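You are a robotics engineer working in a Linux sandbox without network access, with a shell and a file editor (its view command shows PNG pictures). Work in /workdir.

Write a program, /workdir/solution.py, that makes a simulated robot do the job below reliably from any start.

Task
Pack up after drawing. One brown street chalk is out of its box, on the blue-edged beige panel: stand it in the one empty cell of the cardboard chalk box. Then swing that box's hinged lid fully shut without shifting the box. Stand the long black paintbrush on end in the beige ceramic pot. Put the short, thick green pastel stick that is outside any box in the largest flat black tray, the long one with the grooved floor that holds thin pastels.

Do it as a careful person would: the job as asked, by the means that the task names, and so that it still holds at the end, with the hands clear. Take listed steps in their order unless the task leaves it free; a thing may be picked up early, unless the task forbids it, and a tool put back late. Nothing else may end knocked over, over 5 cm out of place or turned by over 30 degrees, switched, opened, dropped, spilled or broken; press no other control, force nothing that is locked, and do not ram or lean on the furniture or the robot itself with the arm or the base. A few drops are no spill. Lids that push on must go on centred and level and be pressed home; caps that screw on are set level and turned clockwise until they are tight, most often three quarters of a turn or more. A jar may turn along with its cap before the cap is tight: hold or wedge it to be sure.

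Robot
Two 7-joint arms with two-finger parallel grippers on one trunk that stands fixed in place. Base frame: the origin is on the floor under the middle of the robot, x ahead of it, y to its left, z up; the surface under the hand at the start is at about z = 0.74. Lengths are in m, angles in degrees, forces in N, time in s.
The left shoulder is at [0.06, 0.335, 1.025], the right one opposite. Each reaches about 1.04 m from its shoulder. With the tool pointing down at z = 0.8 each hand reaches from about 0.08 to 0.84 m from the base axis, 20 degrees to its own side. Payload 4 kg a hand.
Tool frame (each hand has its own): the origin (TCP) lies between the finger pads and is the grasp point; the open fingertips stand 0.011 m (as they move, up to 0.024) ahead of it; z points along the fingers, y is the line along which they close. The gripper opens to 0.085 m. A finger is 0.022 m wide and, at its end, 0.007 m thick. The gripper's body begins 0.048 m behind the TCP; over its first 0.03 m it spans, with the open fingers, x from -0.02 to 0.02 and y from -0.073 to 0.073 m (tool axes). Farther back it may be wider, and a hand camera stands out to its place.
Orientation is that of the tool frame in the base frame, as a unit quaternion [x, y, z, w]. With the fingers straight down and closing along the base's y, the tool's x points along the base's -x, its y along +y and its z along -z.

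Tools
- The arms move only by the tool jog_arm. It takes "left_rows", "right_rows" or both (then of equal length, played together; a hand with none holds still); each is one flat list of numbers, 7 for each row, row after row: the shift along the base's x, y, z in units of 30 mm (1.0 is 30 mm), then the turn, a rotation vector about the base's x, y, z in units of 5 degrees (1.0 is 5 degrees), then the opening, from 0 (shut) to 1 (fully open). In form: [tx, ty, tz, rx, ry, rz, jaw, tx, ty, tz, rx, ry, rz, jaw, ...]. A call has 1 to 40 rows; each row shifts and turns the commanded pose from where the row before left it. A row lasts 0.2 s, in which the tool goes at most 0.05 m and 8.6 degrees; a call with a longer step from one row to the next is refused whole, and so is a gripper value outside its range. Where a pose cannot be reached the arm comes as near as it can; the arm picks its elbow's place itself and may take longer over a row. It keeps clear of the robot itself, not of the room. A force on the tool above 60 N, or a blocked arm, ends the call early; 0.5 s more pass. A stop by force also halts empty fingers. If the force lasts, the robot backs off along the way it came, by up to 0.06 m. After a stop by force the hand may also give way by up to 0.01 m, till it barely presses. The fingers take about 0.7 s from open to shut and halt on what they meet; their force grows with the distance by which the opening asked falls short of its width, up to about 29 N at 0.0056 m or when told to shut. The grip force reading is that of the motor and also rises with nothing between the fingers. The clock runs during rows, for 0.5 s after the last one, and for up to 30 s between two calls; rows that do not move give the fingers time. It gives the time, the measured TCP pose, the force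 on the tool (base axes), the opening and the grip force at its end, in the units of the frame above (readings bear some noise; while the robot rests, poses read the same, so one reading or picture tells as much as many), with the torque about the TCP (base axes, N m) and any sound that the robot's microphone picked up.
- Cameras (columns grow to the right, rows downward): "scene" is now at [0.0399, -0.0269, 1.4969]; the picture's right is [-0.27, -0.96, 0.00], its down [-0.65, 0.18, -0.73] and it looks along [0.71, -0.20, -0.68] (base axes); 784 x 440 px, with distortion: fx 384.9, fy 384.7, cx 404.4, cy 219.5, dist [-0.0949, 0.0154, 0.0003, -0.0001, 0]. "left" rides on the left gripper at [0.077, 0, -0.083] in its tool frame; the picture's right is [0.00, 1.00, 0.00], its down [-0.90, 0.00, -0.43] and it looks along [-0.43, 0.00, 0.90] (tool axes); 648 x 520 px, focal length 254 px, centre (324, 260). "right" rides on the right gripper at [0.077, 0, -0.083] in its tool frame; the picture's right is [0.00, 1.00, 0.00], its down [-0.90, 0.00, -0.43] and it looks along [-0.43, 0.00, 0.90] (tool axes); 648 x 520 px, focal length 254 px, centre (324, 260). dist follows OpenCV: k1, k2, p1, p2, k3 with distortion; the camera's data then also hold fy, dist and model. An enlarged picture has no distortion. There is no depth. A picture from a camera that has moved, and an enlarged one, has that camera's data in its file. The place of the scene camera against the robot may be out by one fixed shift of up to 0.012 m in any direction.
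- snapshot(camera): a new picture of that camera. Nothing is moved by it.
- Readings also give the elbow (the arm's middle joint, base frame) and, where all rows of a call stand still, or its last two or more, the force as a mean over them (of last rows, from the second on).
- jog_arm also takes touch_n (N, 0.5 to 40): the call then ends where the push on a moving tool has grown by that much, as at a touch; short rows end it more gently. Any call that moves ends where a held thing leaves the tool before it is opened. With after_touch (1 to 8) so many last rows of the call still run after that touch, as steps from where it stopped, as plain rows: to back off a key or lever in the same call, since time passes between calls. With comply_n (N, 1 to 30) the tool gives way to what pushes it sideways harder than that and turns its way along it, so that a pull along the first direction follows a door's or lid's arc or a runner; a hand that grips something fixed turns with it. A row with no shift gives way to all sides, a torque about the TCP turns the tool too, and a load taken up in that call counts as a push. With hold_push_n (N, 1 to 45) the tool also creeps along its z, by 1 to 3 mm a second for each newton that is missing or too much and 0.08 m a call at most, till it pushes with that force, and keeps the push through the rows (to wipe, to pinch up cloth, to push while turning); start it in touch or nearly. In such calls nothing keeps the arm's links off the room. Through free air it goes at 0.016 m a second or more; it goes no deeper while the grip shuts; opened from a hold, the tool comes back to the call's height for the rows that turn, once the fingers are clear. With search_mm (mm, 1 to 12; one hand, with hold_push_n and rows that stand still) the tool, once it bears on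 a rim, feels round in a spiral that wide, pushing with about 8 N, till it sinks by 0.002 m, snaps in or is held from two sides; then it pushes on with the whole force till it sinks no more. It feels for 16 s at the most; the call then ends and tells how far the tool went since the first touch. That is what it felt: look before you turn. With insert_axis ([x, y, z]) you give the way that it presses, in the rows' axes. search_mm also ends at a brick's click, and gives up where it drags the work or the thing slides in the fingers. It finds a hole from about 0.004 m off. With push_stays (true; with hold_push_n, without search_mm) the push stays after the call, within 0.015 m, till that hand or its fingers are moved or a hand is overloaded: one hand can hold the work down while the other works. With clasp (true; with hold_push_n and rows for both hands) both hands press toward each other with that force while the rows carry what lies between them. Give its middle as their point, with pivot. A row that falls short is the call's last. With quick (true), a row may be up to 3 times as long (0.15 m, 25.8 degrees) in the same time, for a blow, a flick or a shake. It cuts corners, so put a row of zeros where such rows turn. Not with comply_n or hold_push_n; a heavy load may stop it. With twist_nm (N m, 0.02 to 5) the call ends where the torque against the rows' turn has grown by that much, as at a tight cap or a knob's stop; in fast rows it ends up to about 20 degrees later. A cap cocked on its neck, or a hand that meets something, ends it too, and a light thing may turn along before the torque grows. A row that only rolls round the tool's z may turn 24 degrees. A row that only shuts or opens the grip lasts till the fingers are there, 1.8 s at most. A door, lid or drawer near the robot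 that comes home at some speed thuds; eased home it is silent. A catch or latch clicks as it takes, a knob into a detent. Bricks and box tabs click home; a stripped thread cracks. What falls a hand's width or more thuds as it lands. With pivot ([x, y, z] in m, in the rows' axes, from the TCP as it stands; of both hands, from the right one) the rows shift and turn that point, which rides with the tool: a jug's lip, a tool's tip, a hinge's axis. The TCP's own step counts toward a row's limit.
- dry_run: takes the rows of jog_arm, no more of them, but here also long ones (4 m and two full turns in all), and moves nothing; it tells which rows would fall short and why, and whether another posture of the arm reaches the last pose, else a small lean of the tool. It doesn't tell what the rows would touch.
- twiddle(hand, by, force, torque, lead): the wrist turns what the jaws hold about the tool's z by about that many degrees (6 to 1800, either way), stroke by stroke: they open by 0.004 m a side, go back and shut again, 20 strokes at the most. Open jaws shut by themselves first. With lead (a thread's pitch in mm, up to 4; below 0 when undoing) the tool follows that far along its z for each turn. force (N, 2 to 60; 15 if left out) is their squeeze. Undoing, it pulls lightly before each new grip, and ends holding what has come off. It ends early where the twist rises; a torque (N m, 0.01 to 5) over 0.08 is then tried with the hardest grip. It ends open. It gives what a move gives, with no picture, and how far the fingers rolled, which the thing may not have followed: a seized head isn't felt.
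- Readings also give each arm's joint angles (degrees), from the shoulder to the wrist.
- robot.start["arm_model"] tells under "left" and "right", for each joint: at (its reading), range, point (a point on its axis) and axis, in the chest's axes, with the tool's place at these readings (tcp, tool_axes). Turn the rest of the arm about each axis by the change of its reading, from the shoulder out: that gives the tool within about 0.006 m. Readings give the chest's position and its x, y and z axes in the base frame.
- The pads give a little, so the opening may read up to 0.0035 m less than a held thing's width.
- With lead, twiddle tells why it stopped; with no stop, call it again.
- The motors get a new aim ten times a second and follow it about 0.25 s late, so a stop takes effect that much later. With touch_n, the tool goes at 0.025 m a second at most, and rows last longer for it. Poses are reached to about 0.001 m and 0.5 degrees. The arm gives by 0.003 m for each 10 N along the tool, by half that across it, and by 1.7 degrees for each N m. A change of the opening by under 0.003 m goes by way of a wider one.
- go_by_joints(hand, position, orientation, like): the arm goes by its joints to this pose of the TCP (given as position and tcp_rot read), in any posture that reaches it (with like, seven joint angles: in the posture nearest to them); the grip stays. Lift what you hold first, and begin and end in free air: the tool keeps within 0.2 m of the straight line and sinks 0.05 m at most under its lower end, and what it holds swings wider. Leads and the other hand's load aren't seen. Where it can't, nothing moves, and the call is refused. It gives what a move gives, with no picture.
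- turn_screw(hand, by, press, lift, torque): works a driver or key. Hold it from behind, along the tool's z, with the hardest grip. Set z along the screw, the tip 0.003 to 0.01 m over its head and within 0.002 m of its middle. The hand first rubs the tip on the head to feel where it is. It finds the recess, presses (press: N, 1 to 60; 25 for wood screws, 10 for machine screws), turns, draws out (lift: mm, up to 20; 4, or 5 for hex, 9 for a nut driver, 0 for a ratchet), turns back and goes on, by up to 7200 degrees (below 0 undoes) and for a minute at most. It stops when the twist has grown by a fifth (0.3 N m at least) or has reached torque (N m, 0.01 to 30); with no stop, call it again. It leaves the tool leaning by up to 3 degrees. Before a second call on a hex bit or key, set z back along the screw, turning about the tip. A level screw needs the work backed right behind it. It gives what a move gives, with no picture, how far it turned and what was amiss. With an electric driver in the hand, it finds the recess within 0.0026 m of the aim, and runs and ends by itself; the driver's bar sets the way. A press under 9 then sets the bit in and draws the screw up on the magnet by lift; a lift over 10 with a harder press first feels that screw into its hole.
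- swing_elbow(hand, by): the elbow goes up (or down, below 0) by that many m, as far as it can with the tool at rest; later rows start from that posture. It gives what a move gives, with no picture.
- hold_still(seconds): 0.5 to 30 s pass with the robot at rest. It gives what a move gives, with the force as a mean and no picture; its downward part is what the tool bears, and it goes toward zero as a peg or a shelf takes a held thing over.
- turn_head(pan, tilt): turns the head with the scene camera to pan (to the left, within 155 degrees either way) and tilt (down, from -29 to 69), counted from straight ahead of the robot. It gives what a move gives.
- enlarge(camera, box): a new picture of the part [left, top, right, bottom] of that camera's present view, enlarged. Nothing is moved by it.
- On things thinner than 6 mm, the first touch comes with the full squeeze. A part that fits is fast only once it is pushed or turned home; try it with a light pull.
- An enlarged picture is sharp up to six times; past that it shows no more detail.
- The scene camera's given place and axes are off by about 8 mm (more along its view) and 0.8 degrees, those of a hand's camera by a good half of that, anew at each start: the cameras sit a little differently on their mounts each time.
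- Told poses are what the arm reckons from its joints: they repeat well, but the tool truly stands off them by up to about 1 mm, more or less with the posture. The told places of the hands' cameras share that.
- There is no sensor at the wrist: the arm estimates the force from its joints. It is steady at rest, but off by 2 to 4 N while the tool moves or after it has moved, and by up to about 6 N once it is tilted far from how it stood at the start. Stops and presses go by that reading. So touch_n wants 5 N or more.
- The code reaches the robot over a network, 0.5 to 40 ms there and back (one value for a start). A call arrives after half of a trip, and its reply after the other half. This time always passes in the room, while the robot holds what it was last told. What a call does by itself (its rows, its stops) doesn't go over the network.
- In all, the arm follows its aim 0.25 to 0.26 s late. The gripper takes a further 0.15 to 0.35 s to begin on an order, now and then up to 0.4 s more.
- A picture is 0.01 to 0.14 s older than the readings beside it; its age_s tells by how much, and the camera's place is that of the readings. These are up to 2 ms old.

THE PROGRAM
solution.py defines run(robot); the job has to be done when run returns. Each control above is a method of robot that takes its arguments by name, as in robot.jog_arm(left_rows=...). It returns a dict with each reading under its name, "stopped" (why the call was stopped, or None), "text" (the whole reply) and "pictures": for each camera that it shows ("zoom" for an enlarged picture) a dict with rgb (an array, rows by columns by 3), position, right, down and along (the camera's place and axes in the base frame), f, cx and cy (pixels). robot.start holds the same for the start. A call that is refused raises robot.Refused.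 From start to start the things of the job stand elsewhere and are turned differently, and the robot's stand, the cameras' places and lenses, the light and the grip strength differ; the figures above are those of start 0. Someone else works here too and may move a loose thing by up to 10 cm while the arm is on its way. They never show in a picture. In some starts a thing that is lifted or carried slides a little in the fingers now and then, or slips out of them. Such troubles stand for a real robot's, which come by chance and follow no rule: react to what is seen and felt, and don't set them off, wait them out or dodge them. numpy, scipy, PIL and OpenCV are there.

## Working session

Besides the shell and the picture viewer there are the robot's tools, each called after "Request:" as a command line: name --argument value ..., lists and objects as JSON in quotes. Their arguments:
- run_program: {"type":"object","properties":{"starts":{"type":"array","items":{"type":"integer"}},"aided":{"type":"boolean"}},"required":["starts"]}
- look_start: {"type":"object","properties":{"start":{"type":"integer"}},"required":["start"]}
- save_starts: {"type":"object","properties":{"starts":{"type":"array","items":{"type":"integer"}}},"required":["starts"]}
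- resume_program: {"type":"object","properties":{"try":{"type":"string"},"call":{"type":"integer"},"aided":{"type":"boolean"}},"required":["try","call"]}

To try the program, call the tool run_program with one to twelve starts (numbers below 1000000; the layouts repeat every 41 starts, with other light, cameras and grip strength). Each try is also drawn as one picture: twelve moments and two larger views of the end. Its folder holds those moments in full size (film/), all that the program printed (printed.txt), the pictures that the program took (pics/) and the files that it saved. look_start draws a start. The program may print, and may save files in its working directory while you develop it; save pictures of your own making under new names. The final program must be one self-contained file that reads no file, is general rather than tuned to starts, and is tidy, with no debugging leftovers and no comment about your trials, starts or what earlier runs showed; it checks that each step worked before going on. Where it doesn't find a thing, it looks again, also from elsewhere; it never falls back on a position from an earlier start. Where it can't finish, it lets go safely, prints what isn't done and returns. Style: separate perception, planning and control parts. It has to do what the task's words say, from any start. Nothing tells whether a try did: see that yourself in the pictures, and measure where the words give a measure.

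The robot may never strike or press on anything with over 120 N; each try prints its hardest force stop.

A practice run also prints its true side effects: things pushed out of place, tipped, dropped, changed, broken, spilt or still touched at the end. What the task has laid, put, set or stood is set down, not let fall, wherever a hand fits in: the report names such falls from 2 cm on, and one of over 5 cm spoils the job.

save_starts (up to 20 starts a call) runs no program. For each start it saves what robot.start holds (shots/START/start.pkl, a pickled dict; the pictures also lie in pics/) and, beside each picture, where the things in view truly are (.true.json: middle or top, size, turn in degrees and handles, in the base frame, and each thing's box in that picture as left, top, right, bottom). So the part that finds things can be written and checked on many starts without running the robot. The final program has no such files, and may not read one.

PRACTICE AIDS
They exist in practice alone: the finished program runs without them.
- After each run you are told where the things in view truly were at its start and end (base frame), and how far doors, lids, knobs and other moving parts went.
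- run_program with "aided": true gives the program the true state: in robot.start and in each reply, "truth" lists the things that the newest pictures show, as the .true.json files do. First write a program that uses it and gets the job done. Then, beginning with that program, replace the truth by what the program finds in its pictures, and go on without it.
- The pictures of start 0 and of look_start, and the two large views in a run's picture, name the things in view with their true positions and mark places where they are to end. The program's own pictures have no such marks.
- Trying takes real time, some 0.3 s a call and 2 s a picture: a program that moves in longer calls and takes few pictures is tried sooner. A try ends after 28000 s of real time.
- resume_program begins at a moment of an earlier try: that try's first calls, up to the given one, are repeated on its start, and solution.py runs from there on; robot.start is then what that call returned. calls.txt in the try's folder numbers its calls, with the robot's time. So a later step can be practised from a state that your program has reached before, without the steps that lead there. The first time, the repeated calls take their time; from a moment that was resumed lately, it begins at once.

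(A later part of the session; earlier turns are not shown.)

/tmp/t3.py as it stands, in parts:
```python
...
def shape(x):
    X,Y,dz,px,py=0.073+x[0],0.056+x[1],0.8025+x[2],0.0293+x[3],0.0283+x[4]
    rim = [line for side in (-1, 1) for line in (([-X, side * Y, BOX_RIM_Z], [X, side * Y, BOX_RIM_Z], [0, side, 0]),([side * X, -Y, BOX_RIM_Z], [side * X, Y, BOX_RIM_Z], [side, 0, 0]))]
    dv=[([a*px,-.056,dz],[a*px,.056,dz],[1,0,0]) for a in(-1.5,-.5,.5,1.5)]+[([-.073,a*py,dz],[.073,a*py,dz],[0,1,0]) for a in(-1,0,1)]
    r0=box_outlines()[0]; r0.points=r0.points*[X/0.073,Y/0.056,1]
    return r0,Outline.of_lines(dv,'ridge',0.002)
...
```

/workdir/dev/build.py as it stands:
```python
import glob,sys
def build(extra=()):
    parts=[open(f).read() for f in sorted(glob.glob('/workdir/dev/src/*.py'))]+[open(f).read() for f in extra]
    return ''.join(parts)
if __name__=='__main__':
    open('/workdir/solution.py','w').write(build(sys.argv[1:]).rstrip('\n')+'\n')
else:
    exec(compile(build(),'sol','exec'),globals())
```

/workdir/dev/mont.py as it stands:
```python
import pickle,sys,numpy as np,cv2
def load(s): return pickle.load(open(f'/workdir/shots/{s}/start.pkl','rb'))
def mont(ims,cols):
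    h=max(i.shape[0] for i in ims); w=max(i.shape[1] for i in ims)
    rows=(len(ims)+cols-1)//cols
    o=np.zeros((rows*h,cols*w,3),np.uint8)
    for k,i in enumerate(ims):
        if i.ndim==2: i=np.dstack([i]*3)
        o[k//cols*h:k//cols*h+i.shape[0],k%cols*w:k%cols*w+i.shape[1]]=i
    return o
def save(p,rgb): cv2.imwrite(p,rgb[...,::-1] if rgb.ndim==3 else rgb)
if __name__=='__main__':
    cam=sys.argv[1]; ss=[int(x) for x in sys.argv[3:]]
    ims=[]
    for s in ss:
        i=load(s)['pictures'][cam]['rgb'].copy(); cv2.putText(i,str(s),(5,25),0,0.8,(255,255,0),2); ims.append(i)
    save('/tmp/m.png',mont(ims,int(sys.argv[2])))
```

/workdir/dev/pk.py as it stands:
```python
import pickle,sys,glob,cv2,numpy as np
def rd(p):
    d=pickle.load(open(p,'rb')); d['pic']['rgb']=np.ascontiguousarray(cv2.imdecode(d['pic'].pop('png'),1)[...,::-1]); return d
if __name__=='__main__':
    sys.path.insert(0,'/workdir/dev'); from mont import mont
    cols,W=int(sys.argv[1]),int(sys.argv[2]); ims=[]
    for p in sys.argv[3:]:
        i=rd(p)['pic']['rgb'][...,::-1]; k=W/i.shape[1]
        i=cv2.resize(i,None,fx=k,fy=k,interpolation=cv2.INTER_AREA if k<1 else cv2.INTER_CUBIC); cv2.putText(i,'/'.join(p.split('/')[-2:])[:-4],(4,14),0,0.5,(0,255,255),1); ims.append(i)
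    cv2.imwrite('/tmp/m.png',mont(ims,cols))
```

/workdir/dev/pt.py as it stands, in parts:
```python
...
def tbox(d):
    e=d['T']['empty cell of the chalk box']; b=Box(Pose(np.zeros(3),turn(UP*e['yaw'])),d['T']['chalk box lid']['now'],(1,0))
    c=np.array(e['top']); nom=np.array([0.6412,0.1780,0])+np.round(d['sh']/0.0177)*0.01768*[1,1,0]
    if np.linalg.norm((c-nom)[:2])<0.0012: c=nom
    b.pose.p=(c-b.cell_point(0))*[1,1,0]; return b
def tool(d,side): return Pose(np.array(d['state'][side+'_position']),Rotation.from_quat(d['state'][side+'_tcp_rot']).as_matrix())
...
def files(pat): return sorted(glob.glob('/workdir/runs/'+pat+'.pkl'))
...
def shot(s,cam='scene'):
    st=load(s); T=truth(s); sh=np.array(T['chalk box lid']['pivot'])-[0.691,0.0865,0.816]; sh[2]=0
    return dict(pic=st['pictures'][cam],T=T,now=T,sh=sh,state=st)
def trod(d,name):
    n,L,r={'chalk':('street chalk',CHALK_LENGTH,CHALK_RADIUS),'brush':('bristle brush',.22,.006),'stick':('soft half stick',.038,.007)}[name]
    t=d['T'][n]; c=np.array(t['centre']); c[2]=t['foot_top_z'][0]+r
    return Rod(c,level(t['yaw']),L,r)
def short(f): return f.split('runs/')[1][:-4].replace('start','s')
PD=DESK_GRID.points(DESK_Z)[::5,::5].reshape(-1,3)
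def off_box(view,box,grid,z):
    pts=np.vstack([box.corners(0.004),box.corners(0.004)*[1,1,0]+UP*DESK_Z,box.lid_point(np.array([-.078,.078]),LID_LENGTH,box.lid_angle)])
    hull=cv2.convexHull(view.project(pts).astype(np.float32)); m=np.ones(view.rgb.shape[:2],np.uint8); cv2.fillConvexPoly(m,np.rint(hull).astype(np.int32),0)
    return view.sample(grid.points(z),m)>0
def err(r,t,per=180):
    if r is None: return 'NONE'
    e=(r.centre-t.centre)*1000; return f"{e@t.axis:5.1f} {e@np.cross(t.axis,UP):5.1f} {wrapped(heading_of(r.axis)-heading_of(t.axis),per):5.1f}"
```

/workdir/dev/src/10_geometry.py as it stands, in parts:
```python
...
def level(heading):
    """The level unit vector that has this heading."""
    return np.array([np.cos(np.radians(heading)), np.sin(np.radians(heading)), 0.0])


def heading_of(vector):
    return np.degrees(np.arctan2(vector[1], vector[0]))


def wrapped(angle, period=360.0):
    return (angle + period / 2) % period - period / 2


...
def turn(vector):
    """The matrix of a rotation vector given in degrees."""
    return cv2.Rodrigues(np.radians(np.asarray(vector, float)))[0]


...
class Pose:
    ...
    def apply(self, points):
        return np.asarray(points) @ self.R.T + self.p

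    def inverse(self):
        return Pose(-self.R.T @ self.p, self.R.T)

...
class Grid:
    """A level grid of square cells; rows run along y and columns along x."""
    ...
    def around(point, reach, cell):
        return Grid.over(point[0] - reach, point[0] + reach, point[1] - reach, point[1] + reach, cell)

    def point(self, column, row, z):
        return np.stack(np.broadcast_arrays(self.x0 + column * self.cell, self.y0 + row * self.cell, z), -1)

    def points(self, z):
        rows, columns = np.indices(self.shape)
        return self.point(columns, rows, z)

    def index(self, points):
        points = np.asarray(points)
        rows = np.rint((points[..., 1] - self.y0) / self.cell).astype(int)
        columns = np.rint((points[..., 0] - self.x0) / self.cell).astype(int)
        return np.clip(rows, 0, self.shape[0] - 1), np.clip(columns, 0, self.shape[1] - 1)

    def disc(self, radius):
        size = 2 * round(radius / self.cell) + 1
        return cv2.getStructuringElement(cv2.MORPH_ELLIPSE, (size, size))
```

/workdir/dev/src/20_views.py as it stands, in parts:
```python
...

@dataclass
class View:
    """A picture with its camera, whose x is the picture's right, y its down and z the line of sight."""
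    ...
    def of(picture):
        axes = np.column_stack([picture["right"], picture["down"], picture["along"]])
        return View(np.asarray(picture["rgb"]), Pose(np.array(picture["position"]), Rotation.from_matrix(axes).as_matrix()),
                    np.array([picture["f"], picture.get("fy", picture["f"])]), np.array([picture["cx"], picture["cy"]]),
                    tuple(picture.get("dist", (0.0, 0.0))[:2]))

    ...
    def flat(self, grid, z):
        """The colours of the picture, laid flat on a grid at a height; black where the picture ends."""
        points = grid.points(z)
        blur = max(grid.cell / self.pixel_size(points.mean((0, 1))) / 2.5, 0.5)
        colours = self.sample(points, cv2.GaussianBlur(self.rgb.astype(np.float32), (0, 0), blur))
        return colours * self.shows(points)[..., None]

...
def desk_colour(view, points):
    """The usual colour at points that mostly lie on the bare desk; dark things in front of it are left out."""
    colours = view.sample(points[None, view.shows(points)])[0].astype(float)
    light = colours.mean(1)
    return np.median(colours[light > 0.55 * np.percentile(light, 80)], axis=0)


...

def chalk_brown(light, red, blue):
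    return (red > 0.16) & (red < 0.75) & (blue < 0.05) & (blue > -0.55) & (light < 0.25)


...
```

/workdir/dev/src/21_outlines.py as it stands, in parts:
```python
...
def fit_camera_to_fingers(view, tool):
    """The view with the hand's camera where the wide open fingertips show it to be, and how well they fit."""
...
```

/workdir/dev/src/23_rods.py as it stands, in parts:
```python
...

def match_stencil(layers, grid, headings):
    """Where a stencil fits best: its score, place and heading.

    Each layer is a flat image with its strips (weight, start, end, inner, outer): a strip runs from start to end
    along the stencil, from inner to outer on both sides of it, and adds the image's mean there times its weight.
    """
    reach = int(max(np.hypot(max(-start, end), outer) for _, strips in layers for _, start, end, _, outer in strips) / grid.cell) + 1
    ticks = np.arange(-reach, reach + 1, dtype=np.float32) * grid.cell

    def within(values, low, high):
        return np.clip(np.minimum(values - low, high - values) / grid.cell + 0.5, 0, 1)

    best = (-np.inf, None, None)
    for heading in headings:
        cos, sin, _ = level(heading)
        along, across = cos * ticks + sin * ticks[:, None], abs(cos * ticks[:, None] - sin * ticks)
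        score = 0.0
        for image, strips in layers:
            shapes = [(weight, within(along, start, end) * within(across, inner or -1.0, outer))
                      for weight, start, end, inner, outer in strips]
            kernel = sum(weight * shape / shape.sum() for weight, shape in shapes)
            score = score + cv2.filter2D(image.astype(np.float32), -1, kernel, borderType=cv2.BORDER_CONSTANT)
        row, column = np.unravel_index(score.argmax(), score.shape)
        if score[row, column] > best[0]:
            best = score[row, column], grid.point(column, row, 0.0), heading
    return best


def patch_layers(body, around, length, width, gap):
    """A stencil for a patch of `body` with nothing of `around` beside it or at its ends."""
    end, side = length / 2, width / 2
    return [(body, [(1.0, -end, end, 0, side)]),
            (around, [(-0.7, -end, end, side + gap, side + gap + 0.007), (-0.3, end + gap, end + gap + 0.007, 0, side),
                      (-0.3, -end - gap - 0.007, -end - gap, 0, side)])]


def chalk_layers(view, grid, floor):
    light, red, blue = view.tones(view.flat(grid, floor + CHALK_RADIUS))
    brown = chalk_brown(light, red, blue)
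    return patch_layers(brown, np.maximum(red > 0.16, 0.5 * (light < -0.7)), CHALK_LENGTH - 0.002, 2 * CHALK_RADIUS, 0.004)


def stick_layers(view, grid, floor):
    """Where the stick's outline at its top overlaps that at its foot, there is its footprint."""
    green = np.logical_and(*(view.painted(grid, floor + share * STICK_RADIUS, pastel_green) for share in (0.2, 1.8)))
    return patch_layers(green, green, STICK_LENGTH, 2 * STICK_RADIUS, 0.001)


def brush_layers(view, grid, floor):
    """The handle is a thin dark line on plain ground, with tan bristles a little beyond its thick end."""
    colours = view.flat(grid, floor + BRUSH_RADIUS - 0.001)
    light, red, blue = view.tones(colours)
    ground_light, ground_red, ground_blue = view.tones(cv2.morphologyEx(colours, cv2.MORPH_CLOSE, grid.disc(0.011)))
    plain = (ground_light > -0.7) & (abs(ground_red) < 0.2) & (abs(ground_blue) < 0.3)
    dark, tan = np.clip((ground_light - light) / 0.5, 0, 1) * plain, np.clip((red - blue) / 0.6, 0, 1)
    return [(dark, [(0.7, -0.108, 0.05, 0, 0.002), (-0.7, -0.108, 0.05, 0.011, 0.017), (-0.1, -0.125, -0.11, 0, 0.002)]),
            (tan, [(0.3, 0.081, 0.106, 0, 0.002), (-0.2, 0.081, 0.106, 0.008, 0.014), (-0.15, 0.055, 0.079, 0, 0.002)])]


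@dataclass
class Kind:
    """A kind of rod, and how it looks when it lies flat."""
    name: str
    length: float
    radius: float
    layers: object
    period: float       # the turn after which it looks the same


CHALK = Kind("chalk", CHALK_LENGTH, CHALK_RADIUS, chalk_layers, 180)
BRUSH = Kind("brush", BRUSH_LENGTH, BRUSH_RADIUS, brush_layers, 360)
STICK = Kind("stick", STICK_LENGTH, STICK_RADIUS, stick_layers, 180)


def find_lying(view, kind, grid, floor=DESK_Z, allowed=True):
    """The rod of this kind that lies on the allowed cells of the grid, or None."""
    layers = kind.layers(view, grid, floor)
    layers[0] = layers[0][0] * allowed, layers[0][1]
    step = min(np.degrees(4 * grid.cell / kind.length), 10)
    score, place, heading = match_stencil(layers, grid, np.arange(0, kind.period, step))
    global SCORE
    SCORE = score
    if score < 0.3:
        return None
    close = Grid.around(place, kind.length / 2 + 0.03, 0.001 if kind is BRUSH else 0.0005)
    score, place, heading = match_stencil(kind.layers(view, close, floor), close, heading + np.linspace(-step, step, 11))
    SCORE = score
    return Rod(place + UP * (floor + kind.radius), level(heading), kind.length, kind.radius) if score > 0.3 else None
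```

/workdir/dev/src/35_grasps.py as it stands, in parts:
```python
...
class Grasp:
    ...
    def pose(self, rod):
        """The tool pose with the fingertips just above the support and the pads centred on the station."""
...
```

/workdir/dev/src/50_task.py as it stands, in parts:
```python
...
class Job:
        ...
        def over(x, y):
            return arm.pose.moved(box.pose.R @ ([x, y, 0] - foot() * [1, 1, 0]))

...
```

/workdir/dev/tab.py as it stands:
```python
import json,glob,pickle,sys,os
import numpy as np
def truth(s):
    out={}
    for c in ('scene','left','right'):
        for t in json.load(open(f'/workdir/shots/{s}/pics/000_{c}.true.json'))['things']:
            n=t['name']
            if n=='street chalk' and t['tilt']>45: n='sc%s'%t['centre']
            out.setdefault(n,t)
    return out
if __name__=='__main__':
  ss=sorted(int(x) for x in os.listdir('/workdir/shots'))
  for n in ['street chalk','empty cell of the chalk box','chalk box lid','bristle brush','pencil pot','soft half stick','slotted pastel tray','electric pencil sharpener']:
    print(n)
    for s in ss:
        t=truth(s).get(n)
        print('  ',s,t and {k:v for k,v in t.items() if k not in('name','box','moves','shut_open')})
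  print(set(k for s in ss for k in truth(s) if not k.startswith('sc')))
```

View /tmp/m.png

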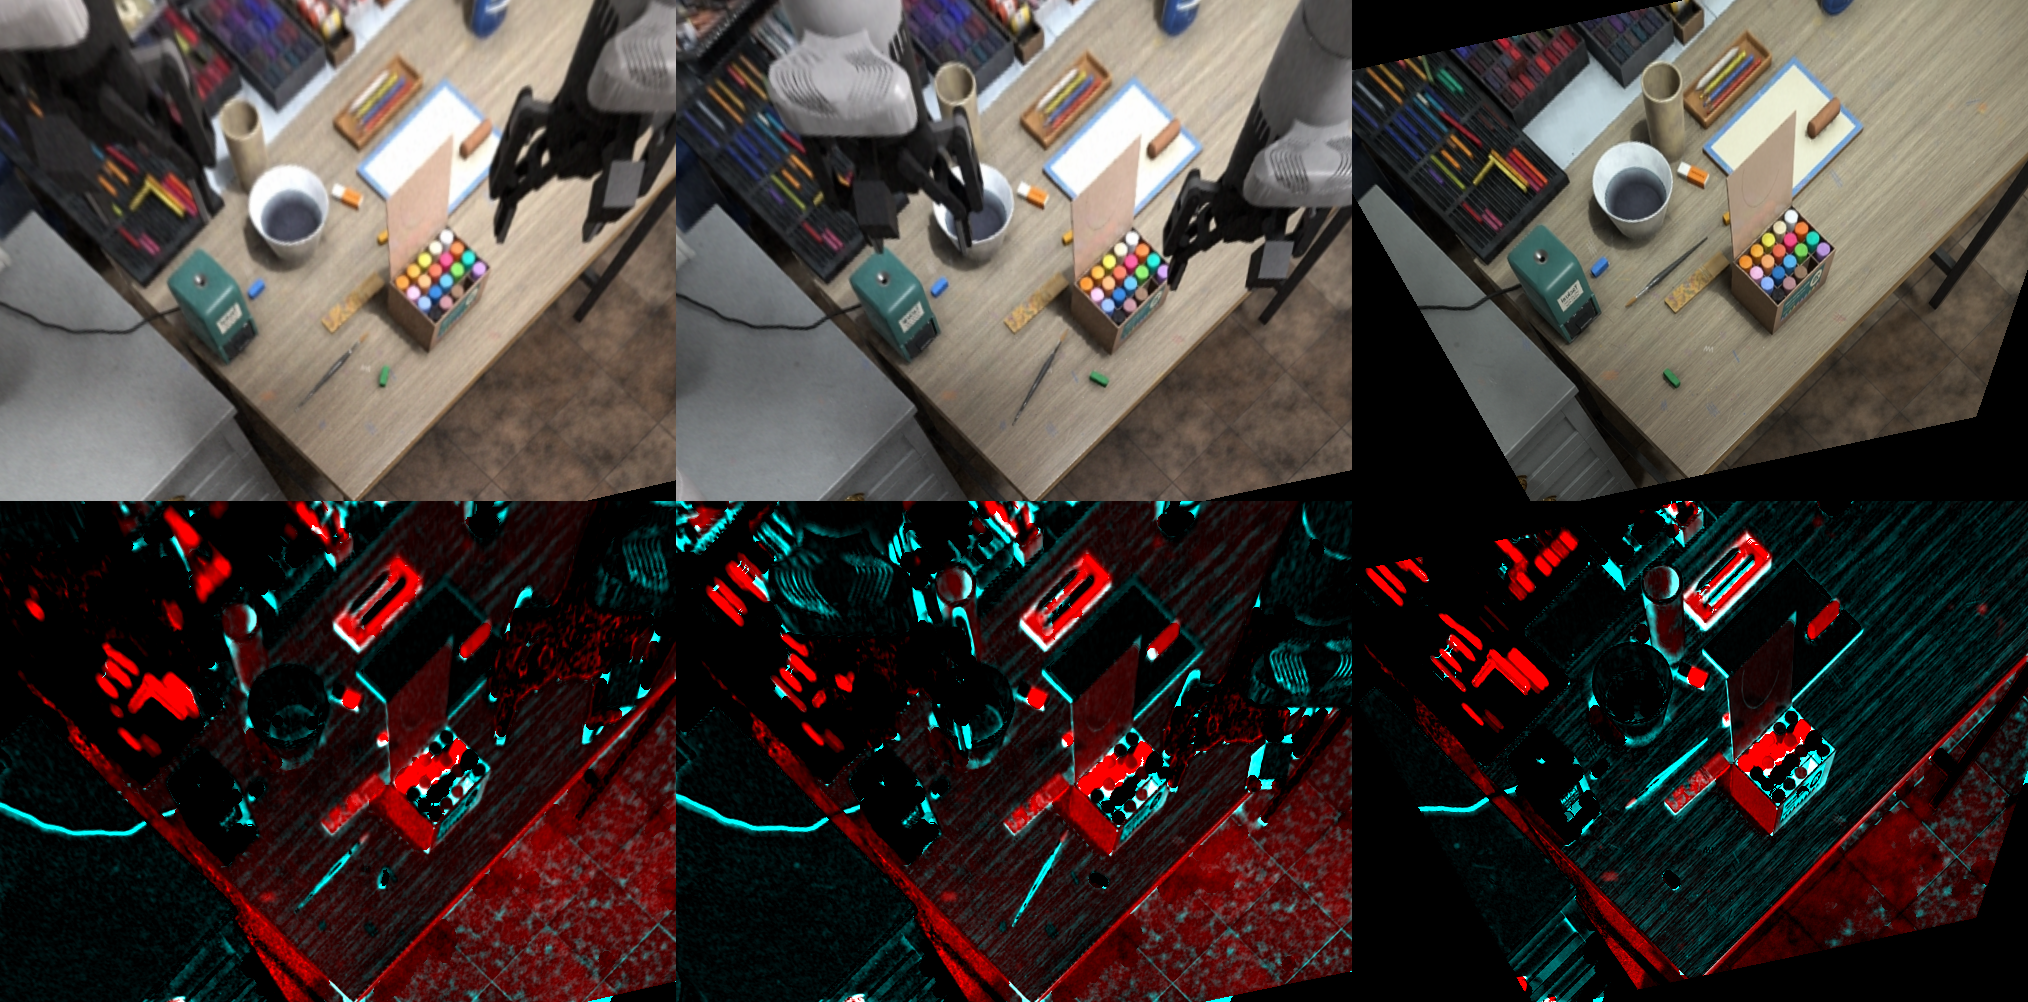

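```bash
cd /workdir/dev; python3 - <<'E'
p='src/23_rods.py'; s=open(p).read()
a=s.index('def match_stencil'); b=s.index('def patch_layers')
s=s[:a]+'''def peaks(score, grid, spacing, least):
    """The (row, column) of the score's highest peaks above `least`, best first and `spacing` apart."""
    score = score.astype(np.float32)
    while score.max() > least:
        row, column = np.unravel_index(score.argmax(), score.shape)
        yield row, column
        cv2.circle(score, (int(column), int(row)), round(spacing / grid.cell), float(least), -1)


def match_stencil(layers, grid, headings):
    """How well a stencil fits at each cell of the grid, and at which of the headings.

    Each layer is a flat image with its strips (weight, start, end, inner, outer): a strip runs from start to end
    along the stencil, from inner to outer on both sides of it, and adds the image's mean there times its weight.
    """
    reach = max(np.hypot(max(-start, end), outer) for _, strips in layers for _, start, end, _, outer in strips)
    ticks = np.arange(-int(reach / grid.cell) - 1, int(reach / grid.cell) + 2) * grid.cell

    def within(values, low, high):
        return np.clip(np.minimum(values - low, high - values) / grid.cell + 0.5, 0, 1)

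    best, best_heading = np.full(grid.shape, -np.inf), np.zeros(grid.shape)
    for heading in headings:
        cos, sin, _ = level(heading)
        along, across = cos * ticks + sin * ticks[:, None], abs(cos * ticks[:, None] - sin * ticks)
        score = 0.0
        for image, strips in layers:
            shapes = [(weight, within(along, start, end) * within(across, inner or -1.0, outer))
                      for weight, start, end, inner, outer in strips]
            kernel = sum(weight * shape / shape.sum() for weight, shape in shapes).astype(np.float32)
            score = score + cv2.filter2D(image.astype(np.float32), -1, kernel, borderType=cv2.BORDER_CONSTANT)
        best_heading[score > best] = heading
        best = np.maximum(best, score)
    return best, best_heading


'''+s[b:]
a=s.index('def chalk_layers'); b=s.index('def stick_layers')
s=s[:a]+'''def chalk_layers(view, grid, floor):
    tones = view.tones(view.flat(grid, floor + CHALK_RADIUS))
    brown = chalk_brown(*tones)
    return patch_layers(brown, np.maximum(brown, 0.6 * ~plain_ground(*tones)), CHALK_LENGTH - 0.002, 2 * CHALK_RADIUS, 0.004)


'''+s[b:]
a=s.index('def brush_layers'); b=s.index('@dataclass')
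s=s[:a]+'''def brush_layers(view, grid, floor):
    """The handle is a thin dark line on plain ground, with tan bristles a little beyond its thick end."""
    colours = view.flat(grid, floor + BRUSH_RADIUS - 0.001)
    light, red, blue = view.tones(colours)
    ground = view.tones(cv2.morphologyEx(colours, cv2.MORPH_CLOSE, grid.disc(0.011)))
    tan = np.clip((red - blue) / 0.6, 0, 1)
    dark = np.clip((ground[0] - light) / 0.5, 0, 1) * plain_ground(*ground) * (1 - tan)
    return [(dark, [(0.6, -0.108, 0.05, 0, 0.002), (-0.6, -0.108, 0.05, 0.011, 0.017), (-0.1, -0.125, -0.11, 0, 0.002)]),
            (tan, [(0.5, 0.081, 0.106, 0, 0.002), (-0.3, 0.081, 0.106, 0.008, 0.014), (-0.2, 0.055, 0.079, 0, 0.002)])]


@dataclass
class Kind:
    """A kind of rod, and how it looks when it lies flat."""
    name: str
    length: float
    radius: float
    layers: object
    least_score: float

    @property
    def heading_step(self):
        return min(np.degrees(0.012 / self.length), 10)

    def lying(self, place, heading, floor):
        return Rod(np.r_[place[:2], floor + self.radius], level(heading), self.length, self.radius)


CHALK = Kind("chalk", CHALK_LENGTH, CHALK_RADIUS, chalk_layers, 0.45)
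BRUSH = Kind("brush", BRUSH_LENGTH, BRUSH_RADIUS, brush_layers, 0.6)
STICK = Kind("stick", STICK_LENGTH, STICK_RADIUS, stick_layers, 0.45)


def lying_candidates(view, kind, grid, floor, allowed=True):
    """Rough guesses at a rod of this kind that lies on allowed cells of the grid, the likeliest first."""
    score, headings = match_stencil(kind.layers(view, grid, floor), grid, np.arange(0, 180, kind.heading_step))
    return [kind.lying(grid.point(column, row, floor), headings[row, column], floor)
            for row, column in itertools.islice(peaks(score * allowed, grid, kind.length / 2, 0.25), 4)]


def measure_lying(view, kind, guess):
    """The rod near a rough guess, or None if the picture shows no such thing there."""
    floor = guess.foot_z
    grid = Grid.around(guess.centre, 0.8 * kind.length + 0.02, 0.0004 + kind.length / 300)
    headings = heading_of(guess.axis) + np.linspace(-1, 1, 11) * kind.heading_step
    score, headings = match_stencil(kind.layers(view, grid, floor), grid, np.r_[headings, headings + 180] if kind is BRUSH else headings)
    global SCORE
    SCORE = score.max()
    for row, column in peaks(score, grid, kind.length, kind.least_score):
        return kind.lying(grid.point(column, row, floor), headings[row, column], floor)
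    return None


'''
open(p,'w').write(s)
p='src/20_views.py'; s=open(p).read()
s=s.replace('''def chalk_brown''','''def plain_ground(light, red, blue):
    """The desk or the panel, also in shadow or glare."""
    return (abs(red) < 0.16) & (blue > -0.2) & (blue < 0.1 + np.maximum(light, 0) / 2) & (light > -0.8)


def chalk_brown''')
open(p,'w').write(s)
E
cat > t.py <<'E'
from pt import *
items=[(f'shot{s}',shot(s)) for s in range(0,30,2)]+[(short(f),rd(f)) for f in files('01[23]*/04_survey*')]
for n,d in items:
    v=View.of(d['pic']); v.desk=desk_colour(v,PD); out=n[:8].ljust(9)
    box=Box(Pose(np.array([0.6505,0.1275,0])+d['sh']*[1,1,0],turn(UP*-135)),101,(1,0)); al=off_box(v,box,DESK_GRID,0.75)
    for k in (CHALK,BRUSH,STICK):
        t0=time.time(); c=lying_candidates(v,k,DESK_GRID,0.749 if k is CHALK else DESK_Z,al); t=trod(d,k.name); out+='|'
        for g in c:
            r=measure_lying(v,k,g); ok=np.linalg.norm(g.centre-t.centre)<k.length*.4+.02
            out+=f" {'*' if ok else ''}{B.SCORE:.2f}"+(f"({wrapped(heading_of(r.axis)-heading_of(t.axis),360 if k is BRUSH else 180):.0f})" if r and ok else '')
    print(out,flush=True)
E
python3 t.py
```

```text
shot0    | *0.76(-0) 0.69 0.53 0.48| *0.72(2) 0.47 0.45 0.46| *0.78(3)
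shot2    | 0.68 0.57 0.55 0.46| 0.59 0.57 *0.53 0.54| *0.66(2)
shot4    | *0.78(-0) 0.70 0.57 0.56| 0.57 *0.56 0.52 0.40| *0.71(2)
shot6    | *0.81(2) 0.71 0.68 0.59| *0.79(-177) 0.61 0.55 0.50| *0.73(4)
shot8    | *0.77(4) 0.61 0.40 0.55| *0.70(-179) 0.50 0.45 0.43| *0.69(2)
shot10   | *0.73(2) 0.62 0.47 0.47| *0.75(-178) 0.58 0.55 0.43| *0.63(-5)
shot12   | *0.75(-0) 0.65 0.50 0.32| *0.66(-2) 0.60 0.55 0.44| *0.69(4)
shot14   | 0.67 0.55 0.46 0.50| 0.55 *0.70(1) 0.15 0.52| *0.71(-4)
shot16   | *0.78(-2) 0.72 0.52 0.60| *0.77(-179) 0.41 0.43 0.41| *0.67(-1)
shot18   | *0.75(-2) 0.68 0.57 0.57| *0.78(0) 0.58 0.55 0.48| *0.61(-3)
shot20   | *0.79(-2) 0.67 0.52 0.48| *0.78(-178) 0.47 0.41 0.42| *0.67(1)
shot22   | *0.81(-0) 0.69 0.57 0.64| *0.77(2) 0.53 0.47 0.45| *0.81(1)
shot24   | *0.72(-4) 0.70 0.61 0.47| *0.75(0) 0.46 0.44 0.35| *0.71(4)
shot26   | *0.79(-0) 0.66 0.61 0.47| *0.76(1) 0.52 0.46 0.45| *0.76(-4)
shot28   | *0.73(-2) 0.65 0.56 0.48| *0.75(1) 0.46 0.42 0.41| *0.76(0)
012_s0/0 | *0.72(-2) 0.62 0.53 0.44| *0.69(178) 0.53 0.53 0.52| *0.85(1)
013_s1/0 | *0.72(-2) 0.65 0.56 0.42| *0.81(2) 0.58 0.52 0.52| *0.77(4)
013_s2/0 | *0.72(-2) 0.64 0.54 0.43| 0.57 *0.57 0.50 0.48| *0.77(2)
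013_s3/0 | *0.72(-2) 0.64 0.58 0.47| *0.83(2) 0.61 0.51 0.50| *0.76(0)
013_s4/0 | *0.73(-2) 0.68 0.60 0.50| *0.71(-1) 0.60 0.49 0.47| *0.83(2)
013_s5/0 | *0.71(2) 0.58 0.51 0.48| *0.82(1) 0.62 0.54 0.49| *0.82(-2)
013_s6/0 | *0.74(-0) 0.68 0.58 0.46| *0.82(3) 0.59 0.40 0.51| *0.77(4)
```

```bash
cd /workdir/dev; cat > t.py <<'E'
from pt import *
ims=[]
for f in files('01[23]*/1[0146]_rod_chalk*')[::2]+files('01[23]*/2?_hover*')[::3]+files('013*/05_tile*')[:3]:
    d=rd(f); v=View.of(d['pic']); 
    s=d['sh']*[1,1,0]
    if 'left' in f:
        d0=rd(files(f.split('runs/')[1].split('/')[0]+'/08_box*')[0]); v0=View.of(d0['pic']); v.desk=desk_colour(v0,tbox(d0).pose.apply(Grid.over(-.2,.2,-.14,-.08,.004).points(.74)).reshape(-1,3))
    else:
        v.desk=desk_colour(View.of(rd(files(f.split('runs/')[1].split('/')[0]+'/04_sur*')[0])['pic']),PD)
    l,r,b=v.tones(cv2.GaussianBlur(v.rgb.astype(np.float32),(0,0),0.7))
    m=(r>0.15)&(r<0.8)&(b<0.03)&(b>-0.9*r-0.04)&(l<0.3)
    im=v.rgb.copy(); im[m]=im[m]//2+np.array([0,127,0],np.uint8); im[chalk_brown(l,r,b)&~m]=[255,0,255]
    ims.append(cv2.resize(im,(360,int(360*im.shape[0]/im.shape[1])),interpolation=cv2.INTER_AREA))
print(len(ims)); save('/tmp/m.png',mont(ims[:25],5))
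E
python3 t.py
```

```text
21
```

View /tmp/m.png

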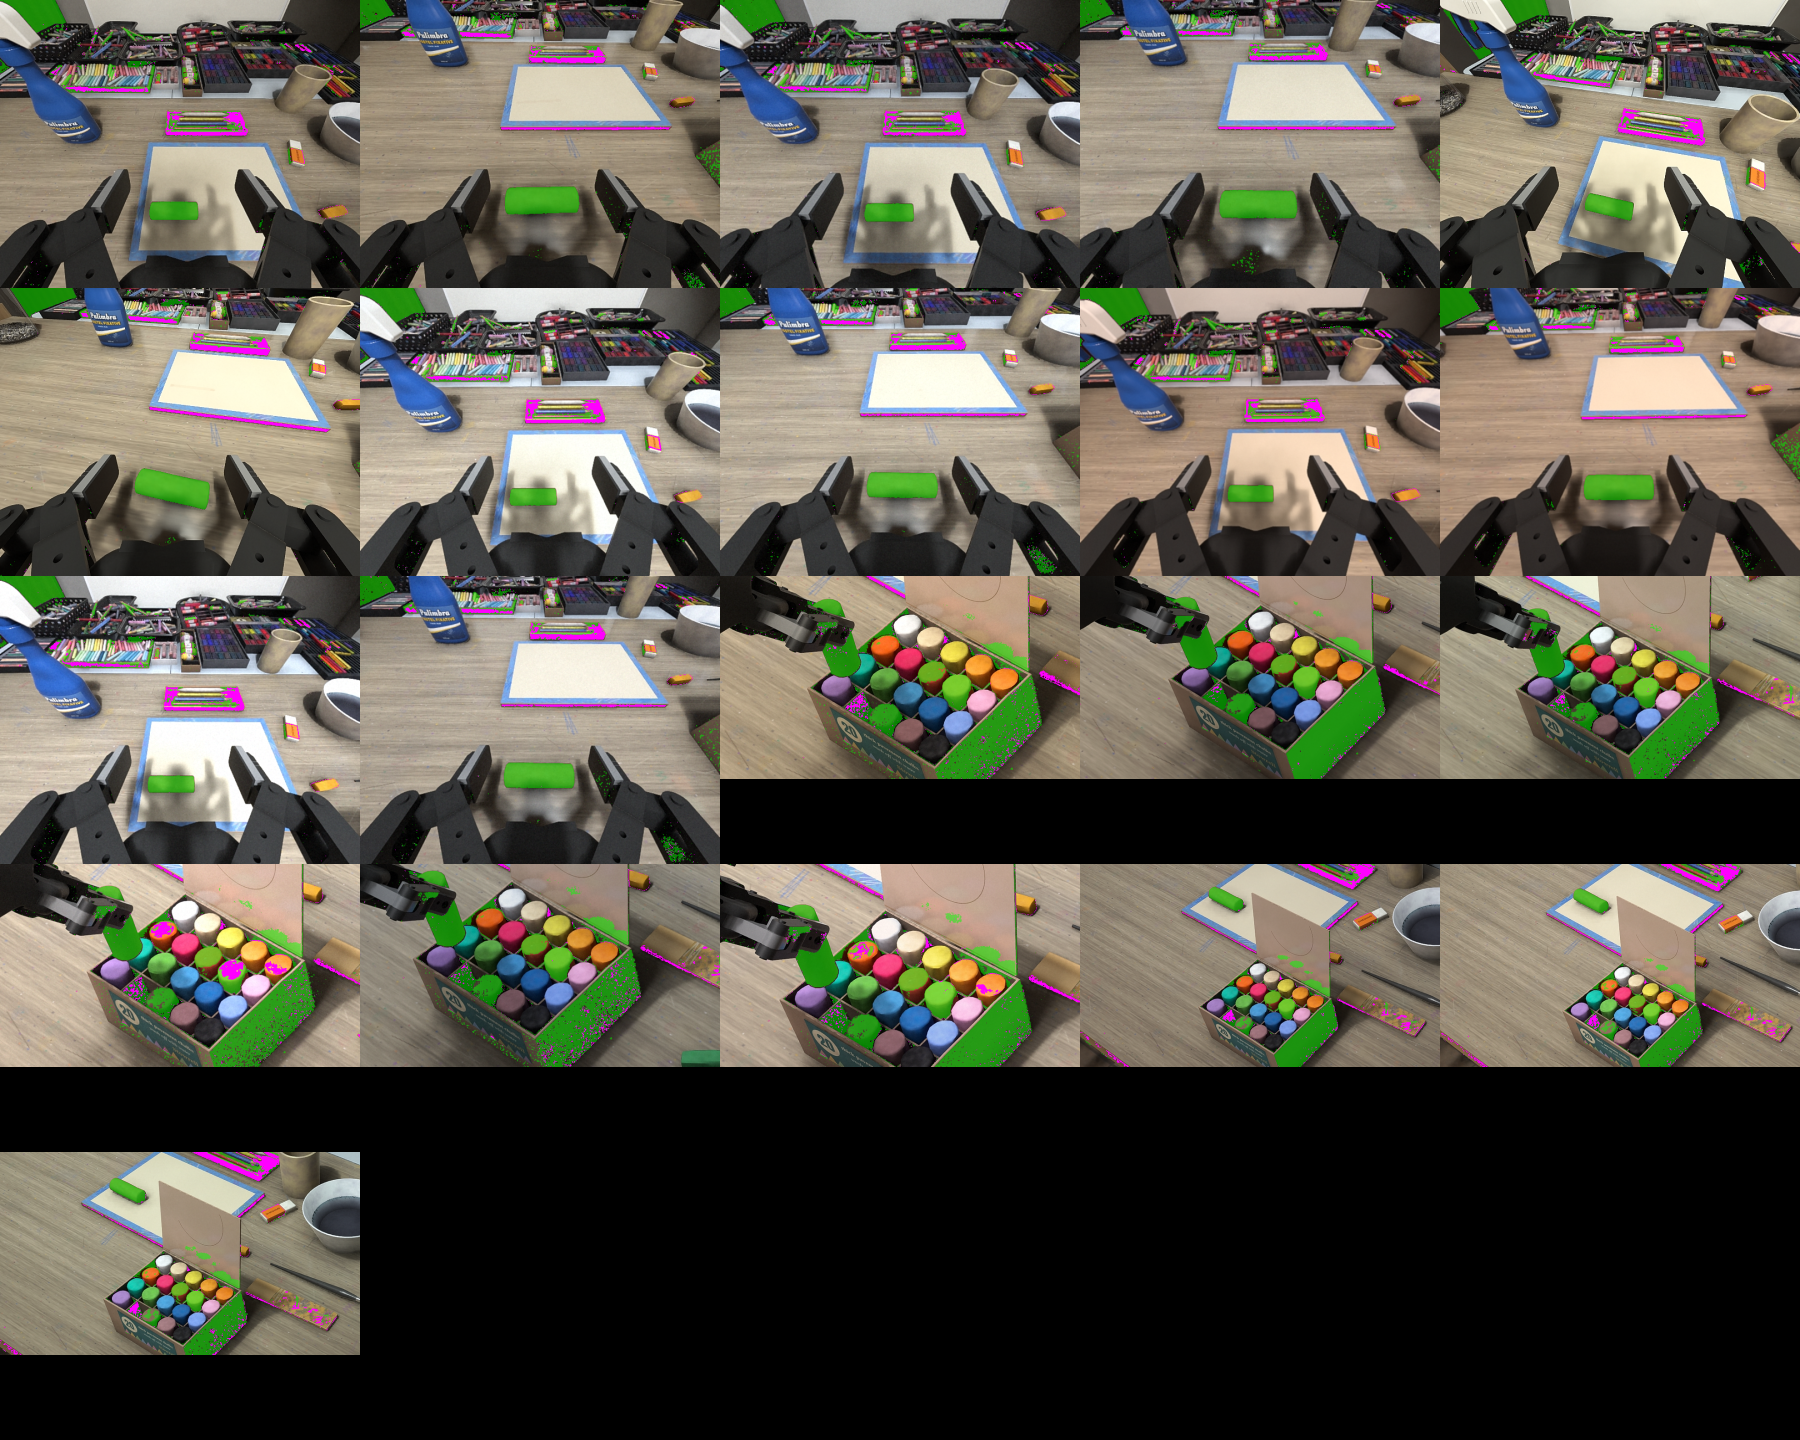

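```bash
cd /workdir/dev; python3 - <<'E'
p='src/20_views.py'; s=open(p).read()
s=s.replace("return (red > 0.16) & (red < 0.75) & (blue < 0.05) & (blue > -0.55) & (light < 0.25)","return (red > 0.16) & (red < 0.8) & (blue < 0.03) & (blue > -0.9 * red - 0.04) & (light < 0.3)")
open(p,'w').write(s)
p='src/23_rods.py'; s=open(p).read()
s=s.replace('''def match_stencil(layers, grid, headings):
    """How well a stencil fits at each cell of the grid, and at which of the headings.

    Each layer is a flat image with its strips (weight, start, end, inner, outer): a strip runs from start to end
    along the stencil, from inner to outer on both sides of it, and adds the image's mean there times its weight.
    """''','''def match_stencil(layers, grid, headings):
    """How well a stencil fits at each cell of the grid, and at which of the headings.

    Each layer is a flat image with its strips (weight, start, end, inner, outer): a strip runs from start to end
    along the stencil, from inner to outer on both sides of it, and adds the image's mean there times its weight.
    The layers' scores are multiplied, so all of them have to fit.
    """''')
s=s.replace("score = 0.0\n","score = 1.0\n").replace("score = score + cv2.filter2D(image.astype(np.float32), -1, kernel, borderType=cv2.BORDER_CONSTANT)","score = score * np.maximum(cv2.filter2D(image.astype(np.float32), -1, kernel, borderType=cv2.BORDER_CONSTANT), 0)")
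a=s.index('def patch_layers'); b=s.index('def stick_layers')
s=s[:a]+'''def patch_layers(body, clear, length, width, gap):
    """A stencil for a patch of `body` that has `clear` beside it and beyond its ends."""
    end, side, border = length / 2, width / 2, gap + 0.007
    return [(body, [(1.0, -end, end, 0, side)]),
            (clear, [(1.0, -end, end, side + gap, side + border)]),
            (clear, [(0.5, end + gap, end + border, 0, side), (0.5, -end - border, -end - gap, 0, side)])]


def chalk_layers(view, grid, floor):
    tones = view.tones(view.flat(grid, floor + CHALK_RADIUS))
    brown = chalk_brown(*tones)
    return patch_layers(brown, ~brown * (0.6 + 0.4 * plain_ground(*tones)), CHALK_LENGTH, 2 * CHALK_RADIUS, 0.003)


'''+s[b:]
s=s.replace("patch_layers(green, green,","patch_layers(green, ~green,")
a=s.index('    return [(dark,'); b=s.index('@dataclass')
s=s[:a]+'''    return [(dark, [(1.0, -0.108, -0.03, 0, 0.002), (-1.0, -0.108, -0.03, 0.009, 0.015), (-0.3, -0.125, -0.11, 0, 0.002)]),
            (dark, [(1.0, -0.03, 0.05, 0, 0.004), (-1.0, -0.03, 0.05, 0.012, 0.018)]),
            (tan, [(1.0, 0.081, 0.106, 0, 0.002), (-0.4, 0.081, 0.106, 0.006, 0.01), (-0.6, 0.055, 0.079, 0, 0.002)])]


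'''+s[b:]
s=s.replace("match_stencil(kind.layers(view, grid, floor), grid, np.arange(0, 180","match_stencil(kind.layers(view, grid, floor)[:2], grid, np.arange(0, 180").replace("kind.length / 2, 0.25), 4)","kind.length / 2, kind.least_score / 2), 4)")
s=s.replace("chalk_layers, 0.45","chalk_layers, 0.4").replace("brush_layers, 0.6","brush_layers, 0.2").replace("stick_layers, 0.45","stick_layers, 0.4")
open(p,'w').write(s)
E
cat >> pt.py <<'E'
def rundir(f): return f.split('runs/')[1].split('/')[0]
_dc={}
def prep(f):
    """view with desk colour and finger calibration from the run's other pictures"""
    d=rd(f); v=View.of(d['pic']); cam='left' if '_left' in f else 'right' if '_right' in f else 'scene'; k=(rundir(f),cam)
    if k not in _dc:
        d0=rd(files(k[0]+f'/0[0-2]_start_{cam}')[0] if cam!='scene' else files(k[0]+'/04_sur*')[0]); v0=View.of(d0['pic']); fix=Pose(np.zeros(3),np.eye(3))
        if cam=='scene': desk=desk_colour(v0,PD)
        else:
            desk=desk_colour(v0,(Grid.over(.45,.75,-.15,.15,.01).points(.74)+d0['sh']*[1,1,0]).reshape(-1,3))
            w,share=fit_camera_to_fingers(v0,tool(d0,cam))
            if cam=='left':
                d1=rd(files(k[0]+'/10_rod*')[0]); v0=View.of(d1['pic']); w,share=fit_camera_to_fingers(v0,tool(d1,cam))
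            fix=v0.camera.inverse()@w.camera; print(k,'share',round(share,2),(fix.p*1000).round(1))
        _dc[k]=desk,fix
    v.desk=_dc[k][0]; v.camera=v.camera@_dc[k][1]; return d,v
E
cat > t.py <<'E'
from pt import *
def show(v,d,kinds,grid,al):
    out=''
    for k in kinds:
        t=trod(d,k.name); c=lying_candidates(v,k,grid or Grid.around(t.centre,0.22,0.002),t.foot_z,al); out+='|'
        for g in c:
            r=measure_lying(v,k,g); ok=np.linalg.norm(g.centre-t.centre)<k.length*.4+.02
            out+=f" {'*' if ok else ''}{B.SCORE:.2f}"+(f"({err(r,t,360 if k is BRUSH else 180)})" if r and ok else '')
    return out
for f in files('01[23]*/04_survey*')+files('01[23]*/06_tile*'):
    d,v=prep(f)
    box=Box(Pose(np.array([0.6505,0.1275,0])+d['sh']*[1,1,0],turn(UP*-135)),101,(1,0)); al=off_box(v,box,DESK_GRID,0.75)
    print(short(f)[:9],show(v,d,(CHALK,BRUSH,STICK) if 'survey' in f else (BRUSH,),DESK_GRID,al),flush=True)
for k in (BRUSH,STICK):
  for f in files(f'01[23]*/*rod_{k.name}*')+files(f'01[23]*/*at_{k.name}*')[:4]:
    d,v=prep(f); print(short(f)[:15],show(v,d,(k,),None,True),flush=True)
E
python3 t.py
```

```text
012_s0/04 | *0.58( 28.4   3.5   3.6) *0.58( 28.4   3.5   3.6) 0.27 0.26| *0.38( 14.7   5.0   2.0) 0.03 0.06 0.05| *0.85( 10.9  -9.2   1.0) *0.85(  9.9  -9.0   1.0) *0.84( 10.9  -9.1   1.0)
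013_s1/04 | *0.58( 15.6   0.2   3.6) *0.58( 16.2   0.5   3.6) 0.27 0.25| *0.42(  1.3  -0.9   2.0) 0.03 0.07 0.07| *0.77( -8.0   2.6   4.0) *0.77( -8.0   2.5   4.0) *0.77( -8.0   2.7   4.0)
013_s2/04 | *0.58( 30.4  -1.2   3.6) *0.58( 30.4  -1.3   3.6) 0.26 0.22| *0.45( 16.9   2.4   0.5) 0.03 0.07 *0.44( 17.3   1.8   0.5)| *0.77(  7.9  12.8   2.0) *0.77(  7.9  12.7  -2.0) *0.77(  7.8  12.9   2.0)
013_s3/04 | *0.58(  5.3  15.8   3.6) *0.58(  4.9  16.1   3.6) 0.25 0.24| *0.44( -4.8  14.3   2.0) 0.04 0.01 0.01| *0.76( 11.9   4.0   0.0) *0.67( 12.9   4.4  14.0) *0.75( 12.2   3.9   0.0)
013_s4/04 | *0.60( 25.2   1.2   3.6) *0.60( 25.3   1.0   3.6) 0.27 0.25| *0.29( -8.5  -3.9  -1.5) 0.02 0.02 0.01| *0.83(  7.9  -4.3   2.0) *0.82(  6.8  -4.4  -2.0) *0.82(  7.9  -4.4  -2.0)
013_s5/04 | *0.56(-25.5   1.6   3.6) 0.56 *0.56(-25.6   1.7   3.6) 0.23| *0.44(-21.3   5.6   0.8) 0.02 0.02| *0.82(-19.6  -4.7  -2.0) *0.81(-19.6  -4.8  -2.0) 0.82
013_s6/04 | *0.61( 25.7  36.5   7.5) 0.42 *0.61( 25.4  36.2   7.5) 0.25| *0.43(  9.9  24.8   3.3) 0.03 0.02 0.01| *0.77( 15.7  15.6   4.0) *0.76( 15.6  15.5   4.0) 0.77
012_s0/06 | *0.49( 15.7   4.1   2.0) *0.49( 15.1   4.1   2.0)
013_s1/06 | *0.55(  1.5  -0.9   2.0) 0.55
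013_s2/06 | *0.56( 17.8   1.7   0.5) *0.57( 17.3   1.8   0.5)
013_s3/06 | *0.58( -5.1  13.7   2.0) 0.58
013_s4/06 | *0.37( -7.5  -4.5  -1.5)
013_s5/06 | *0.59(-21.2   5.0   0.8) 0.58
013_s6/06 | *0.56( 10.0  24.2   3.3) *0.55(  8.6  24.6   3.3)
('012_start0', 'right') share 0.53 [ 3.7  4.5 15.2]
012_s0/29_rod_b | *0.53( -9.8   5.1   0.8) 0.00 0.49
012_s0/30_rod_b | *0.44( -9.8   5.1   0.8) 0.40
('013_start1', 'right') share 0.82 [-3.6  0.  -6.9]
013_s1/29_rod_b | *0.71(  0.1   0.2   0.1) 0.71
013_s1/30_rod_b | *0.64( -0.3   1.2   0.1) *0.67(  1.1   0.8   0.1)
('013_start3', 'right') share 0.85 [ 5.1 -7.2  4.9]
013_s3/29_rod_b | *0.69(  2.0   0.3   0.8) *0.69(  1.7   0.2   0.8)
013_s3/30_rod_b | *0.65(  1.4  -0.3   0.1) *0.68(  1.9   0.1   0.1)
('013_start4', 'right') share 0.46 [1.6 4.6 7. ]
013_s4/29_rod_b | *0.66( -4.7   1.3   0.4) 0.00
013_s4/30_rod_b | *0.13
013_s4/31_rod_b | *0.61( -3.8   2.2   0.8) 0.06 0.00
013_s4/32_rod_b | *0.55( -4.2   2.2   0.8)
('013_start5', 'right') share 0.77 [ 1.1 -2.6 -2.2]
013_s5/29_rod_b | *0.70(  3.6  -0.2   0.1) 0.71 0.01
013_s5/30_rod_b | *0.65(  2.3  -0.3   0.1) *0.68(  3.4  -0.5   0.1)
('013_start6', 'right') share 0.76 [-3.1  1.6 -0.3]
013_s6/29_rod_b | *0.68(  0.8   1.0   0.1) 0.01 0.67
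013_s6/30_rod_b | *0.63(  0.1   1.2   0.1) *0.65(  1.3   0.6   0.1)
012_s0/31_at_br | *0.23(-11.4   4.9   0.8)
013_s1/31_at_br | *0.54(  0.5   1.0   0.1)
013_s3/31_at_br | *0.64(  1.6   0.3   0.8)
013_s4/33_at_br | *0.24( -5.8   2.0   0.8)
012_s0/40_rod_s | *0.84( -4.7   6.0   1.0) *0.84( -4.2   6.0   1.0) *0.84( -5.3   6.0   1.0)
012_s0/41_rod_s | *0.74( -2.6   5.8   3.0) *0.74( -3.0   5.3  -3.0) *0.74( -0.4   5.5   1.0)
013_s1/41_rod_s | *0.87(  0.1  -3.0   0.0) *0.87(  0.1  -2.8   0.0) *0.87(  0.0  -3.1   0.0)
013_s1/42_rod_s | *0.87(  0.1  -3.4   0.0) *0.87(  0.2  -3.0   2.0) *0.87(  0.1  -3.3   0.0)
013_s3/41_rod_s | *0.92( -0.7  -2.6   0.0) *0.92( -0.3  -2.7   0.0) *0.92( -0.7  -2.9   0.0)
013_s3/42_rod_s | *0.89( -1.1  -3.0   2.0) *0.89( -1.4  -2.9   2.0) *0.89( -1.5  -2.9   2.0)
013_s4/43_rod_s | *0.90(  3.9  -2.6   0.0) *0.90(  3.4  -2.4   0.0) *0.90(  3.9  -2.5  -2.0)
013_s4/44_rod_s | *0.87(  3.9  -2.6   0.0) *0.88(  4.5  -2.6   0.0) *0.87(  3.4  -2.6  -2.0)
013_s5/41_rod_s | *0.94( -1.0  -1.5   0.0) *0.94( -1.6  -1.8   2.0) *0.94( -1.0  -1.6   2.0)
013_s5/42_rod_s | *0.94( -1.1  -2.0   2.0) *0.94( -0.5  -1.9   0.0) *0.94( -1.2  -2.1   2.0)
013_s6/41_rod_s | *0.90(  1.8   2.4   0.0) *0.90(  2.9   2.5   0.0) *0.90(  1.9   2.5   0.0)
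013_s6/42_rod_s | *0.84(  1.2   2.6   0.0) *0.84(  1.3   2.7   0.0) *0.84(  1.2   2.5   2.0)
012_s0/42_at_st | *0.70(  0.6   5.8   3.0) *0.70(  0.7   5.4  -3.0) *0.70( -0.4   5.5  -3.0)
013_s1/43_at_st | *0.89( -0.2  -1.8   2.0) *0.89( -0.2  -1.9   2.0) *0.89( -0.2  -2.2   0.0)
013_s3/43_at_st | *0.69( -0.6  -1.9   2.0) *0.69( -0.6  -2.2   2.0) *0.60( -0.6  -2.8  14.0) *0.32
013_s4/45_at_st | *0.86(  4.4  -2.4   0.0) *0.86(  5.0  -2.4  -2.0) *0.86(  3.9  -2.5   0.0)
```

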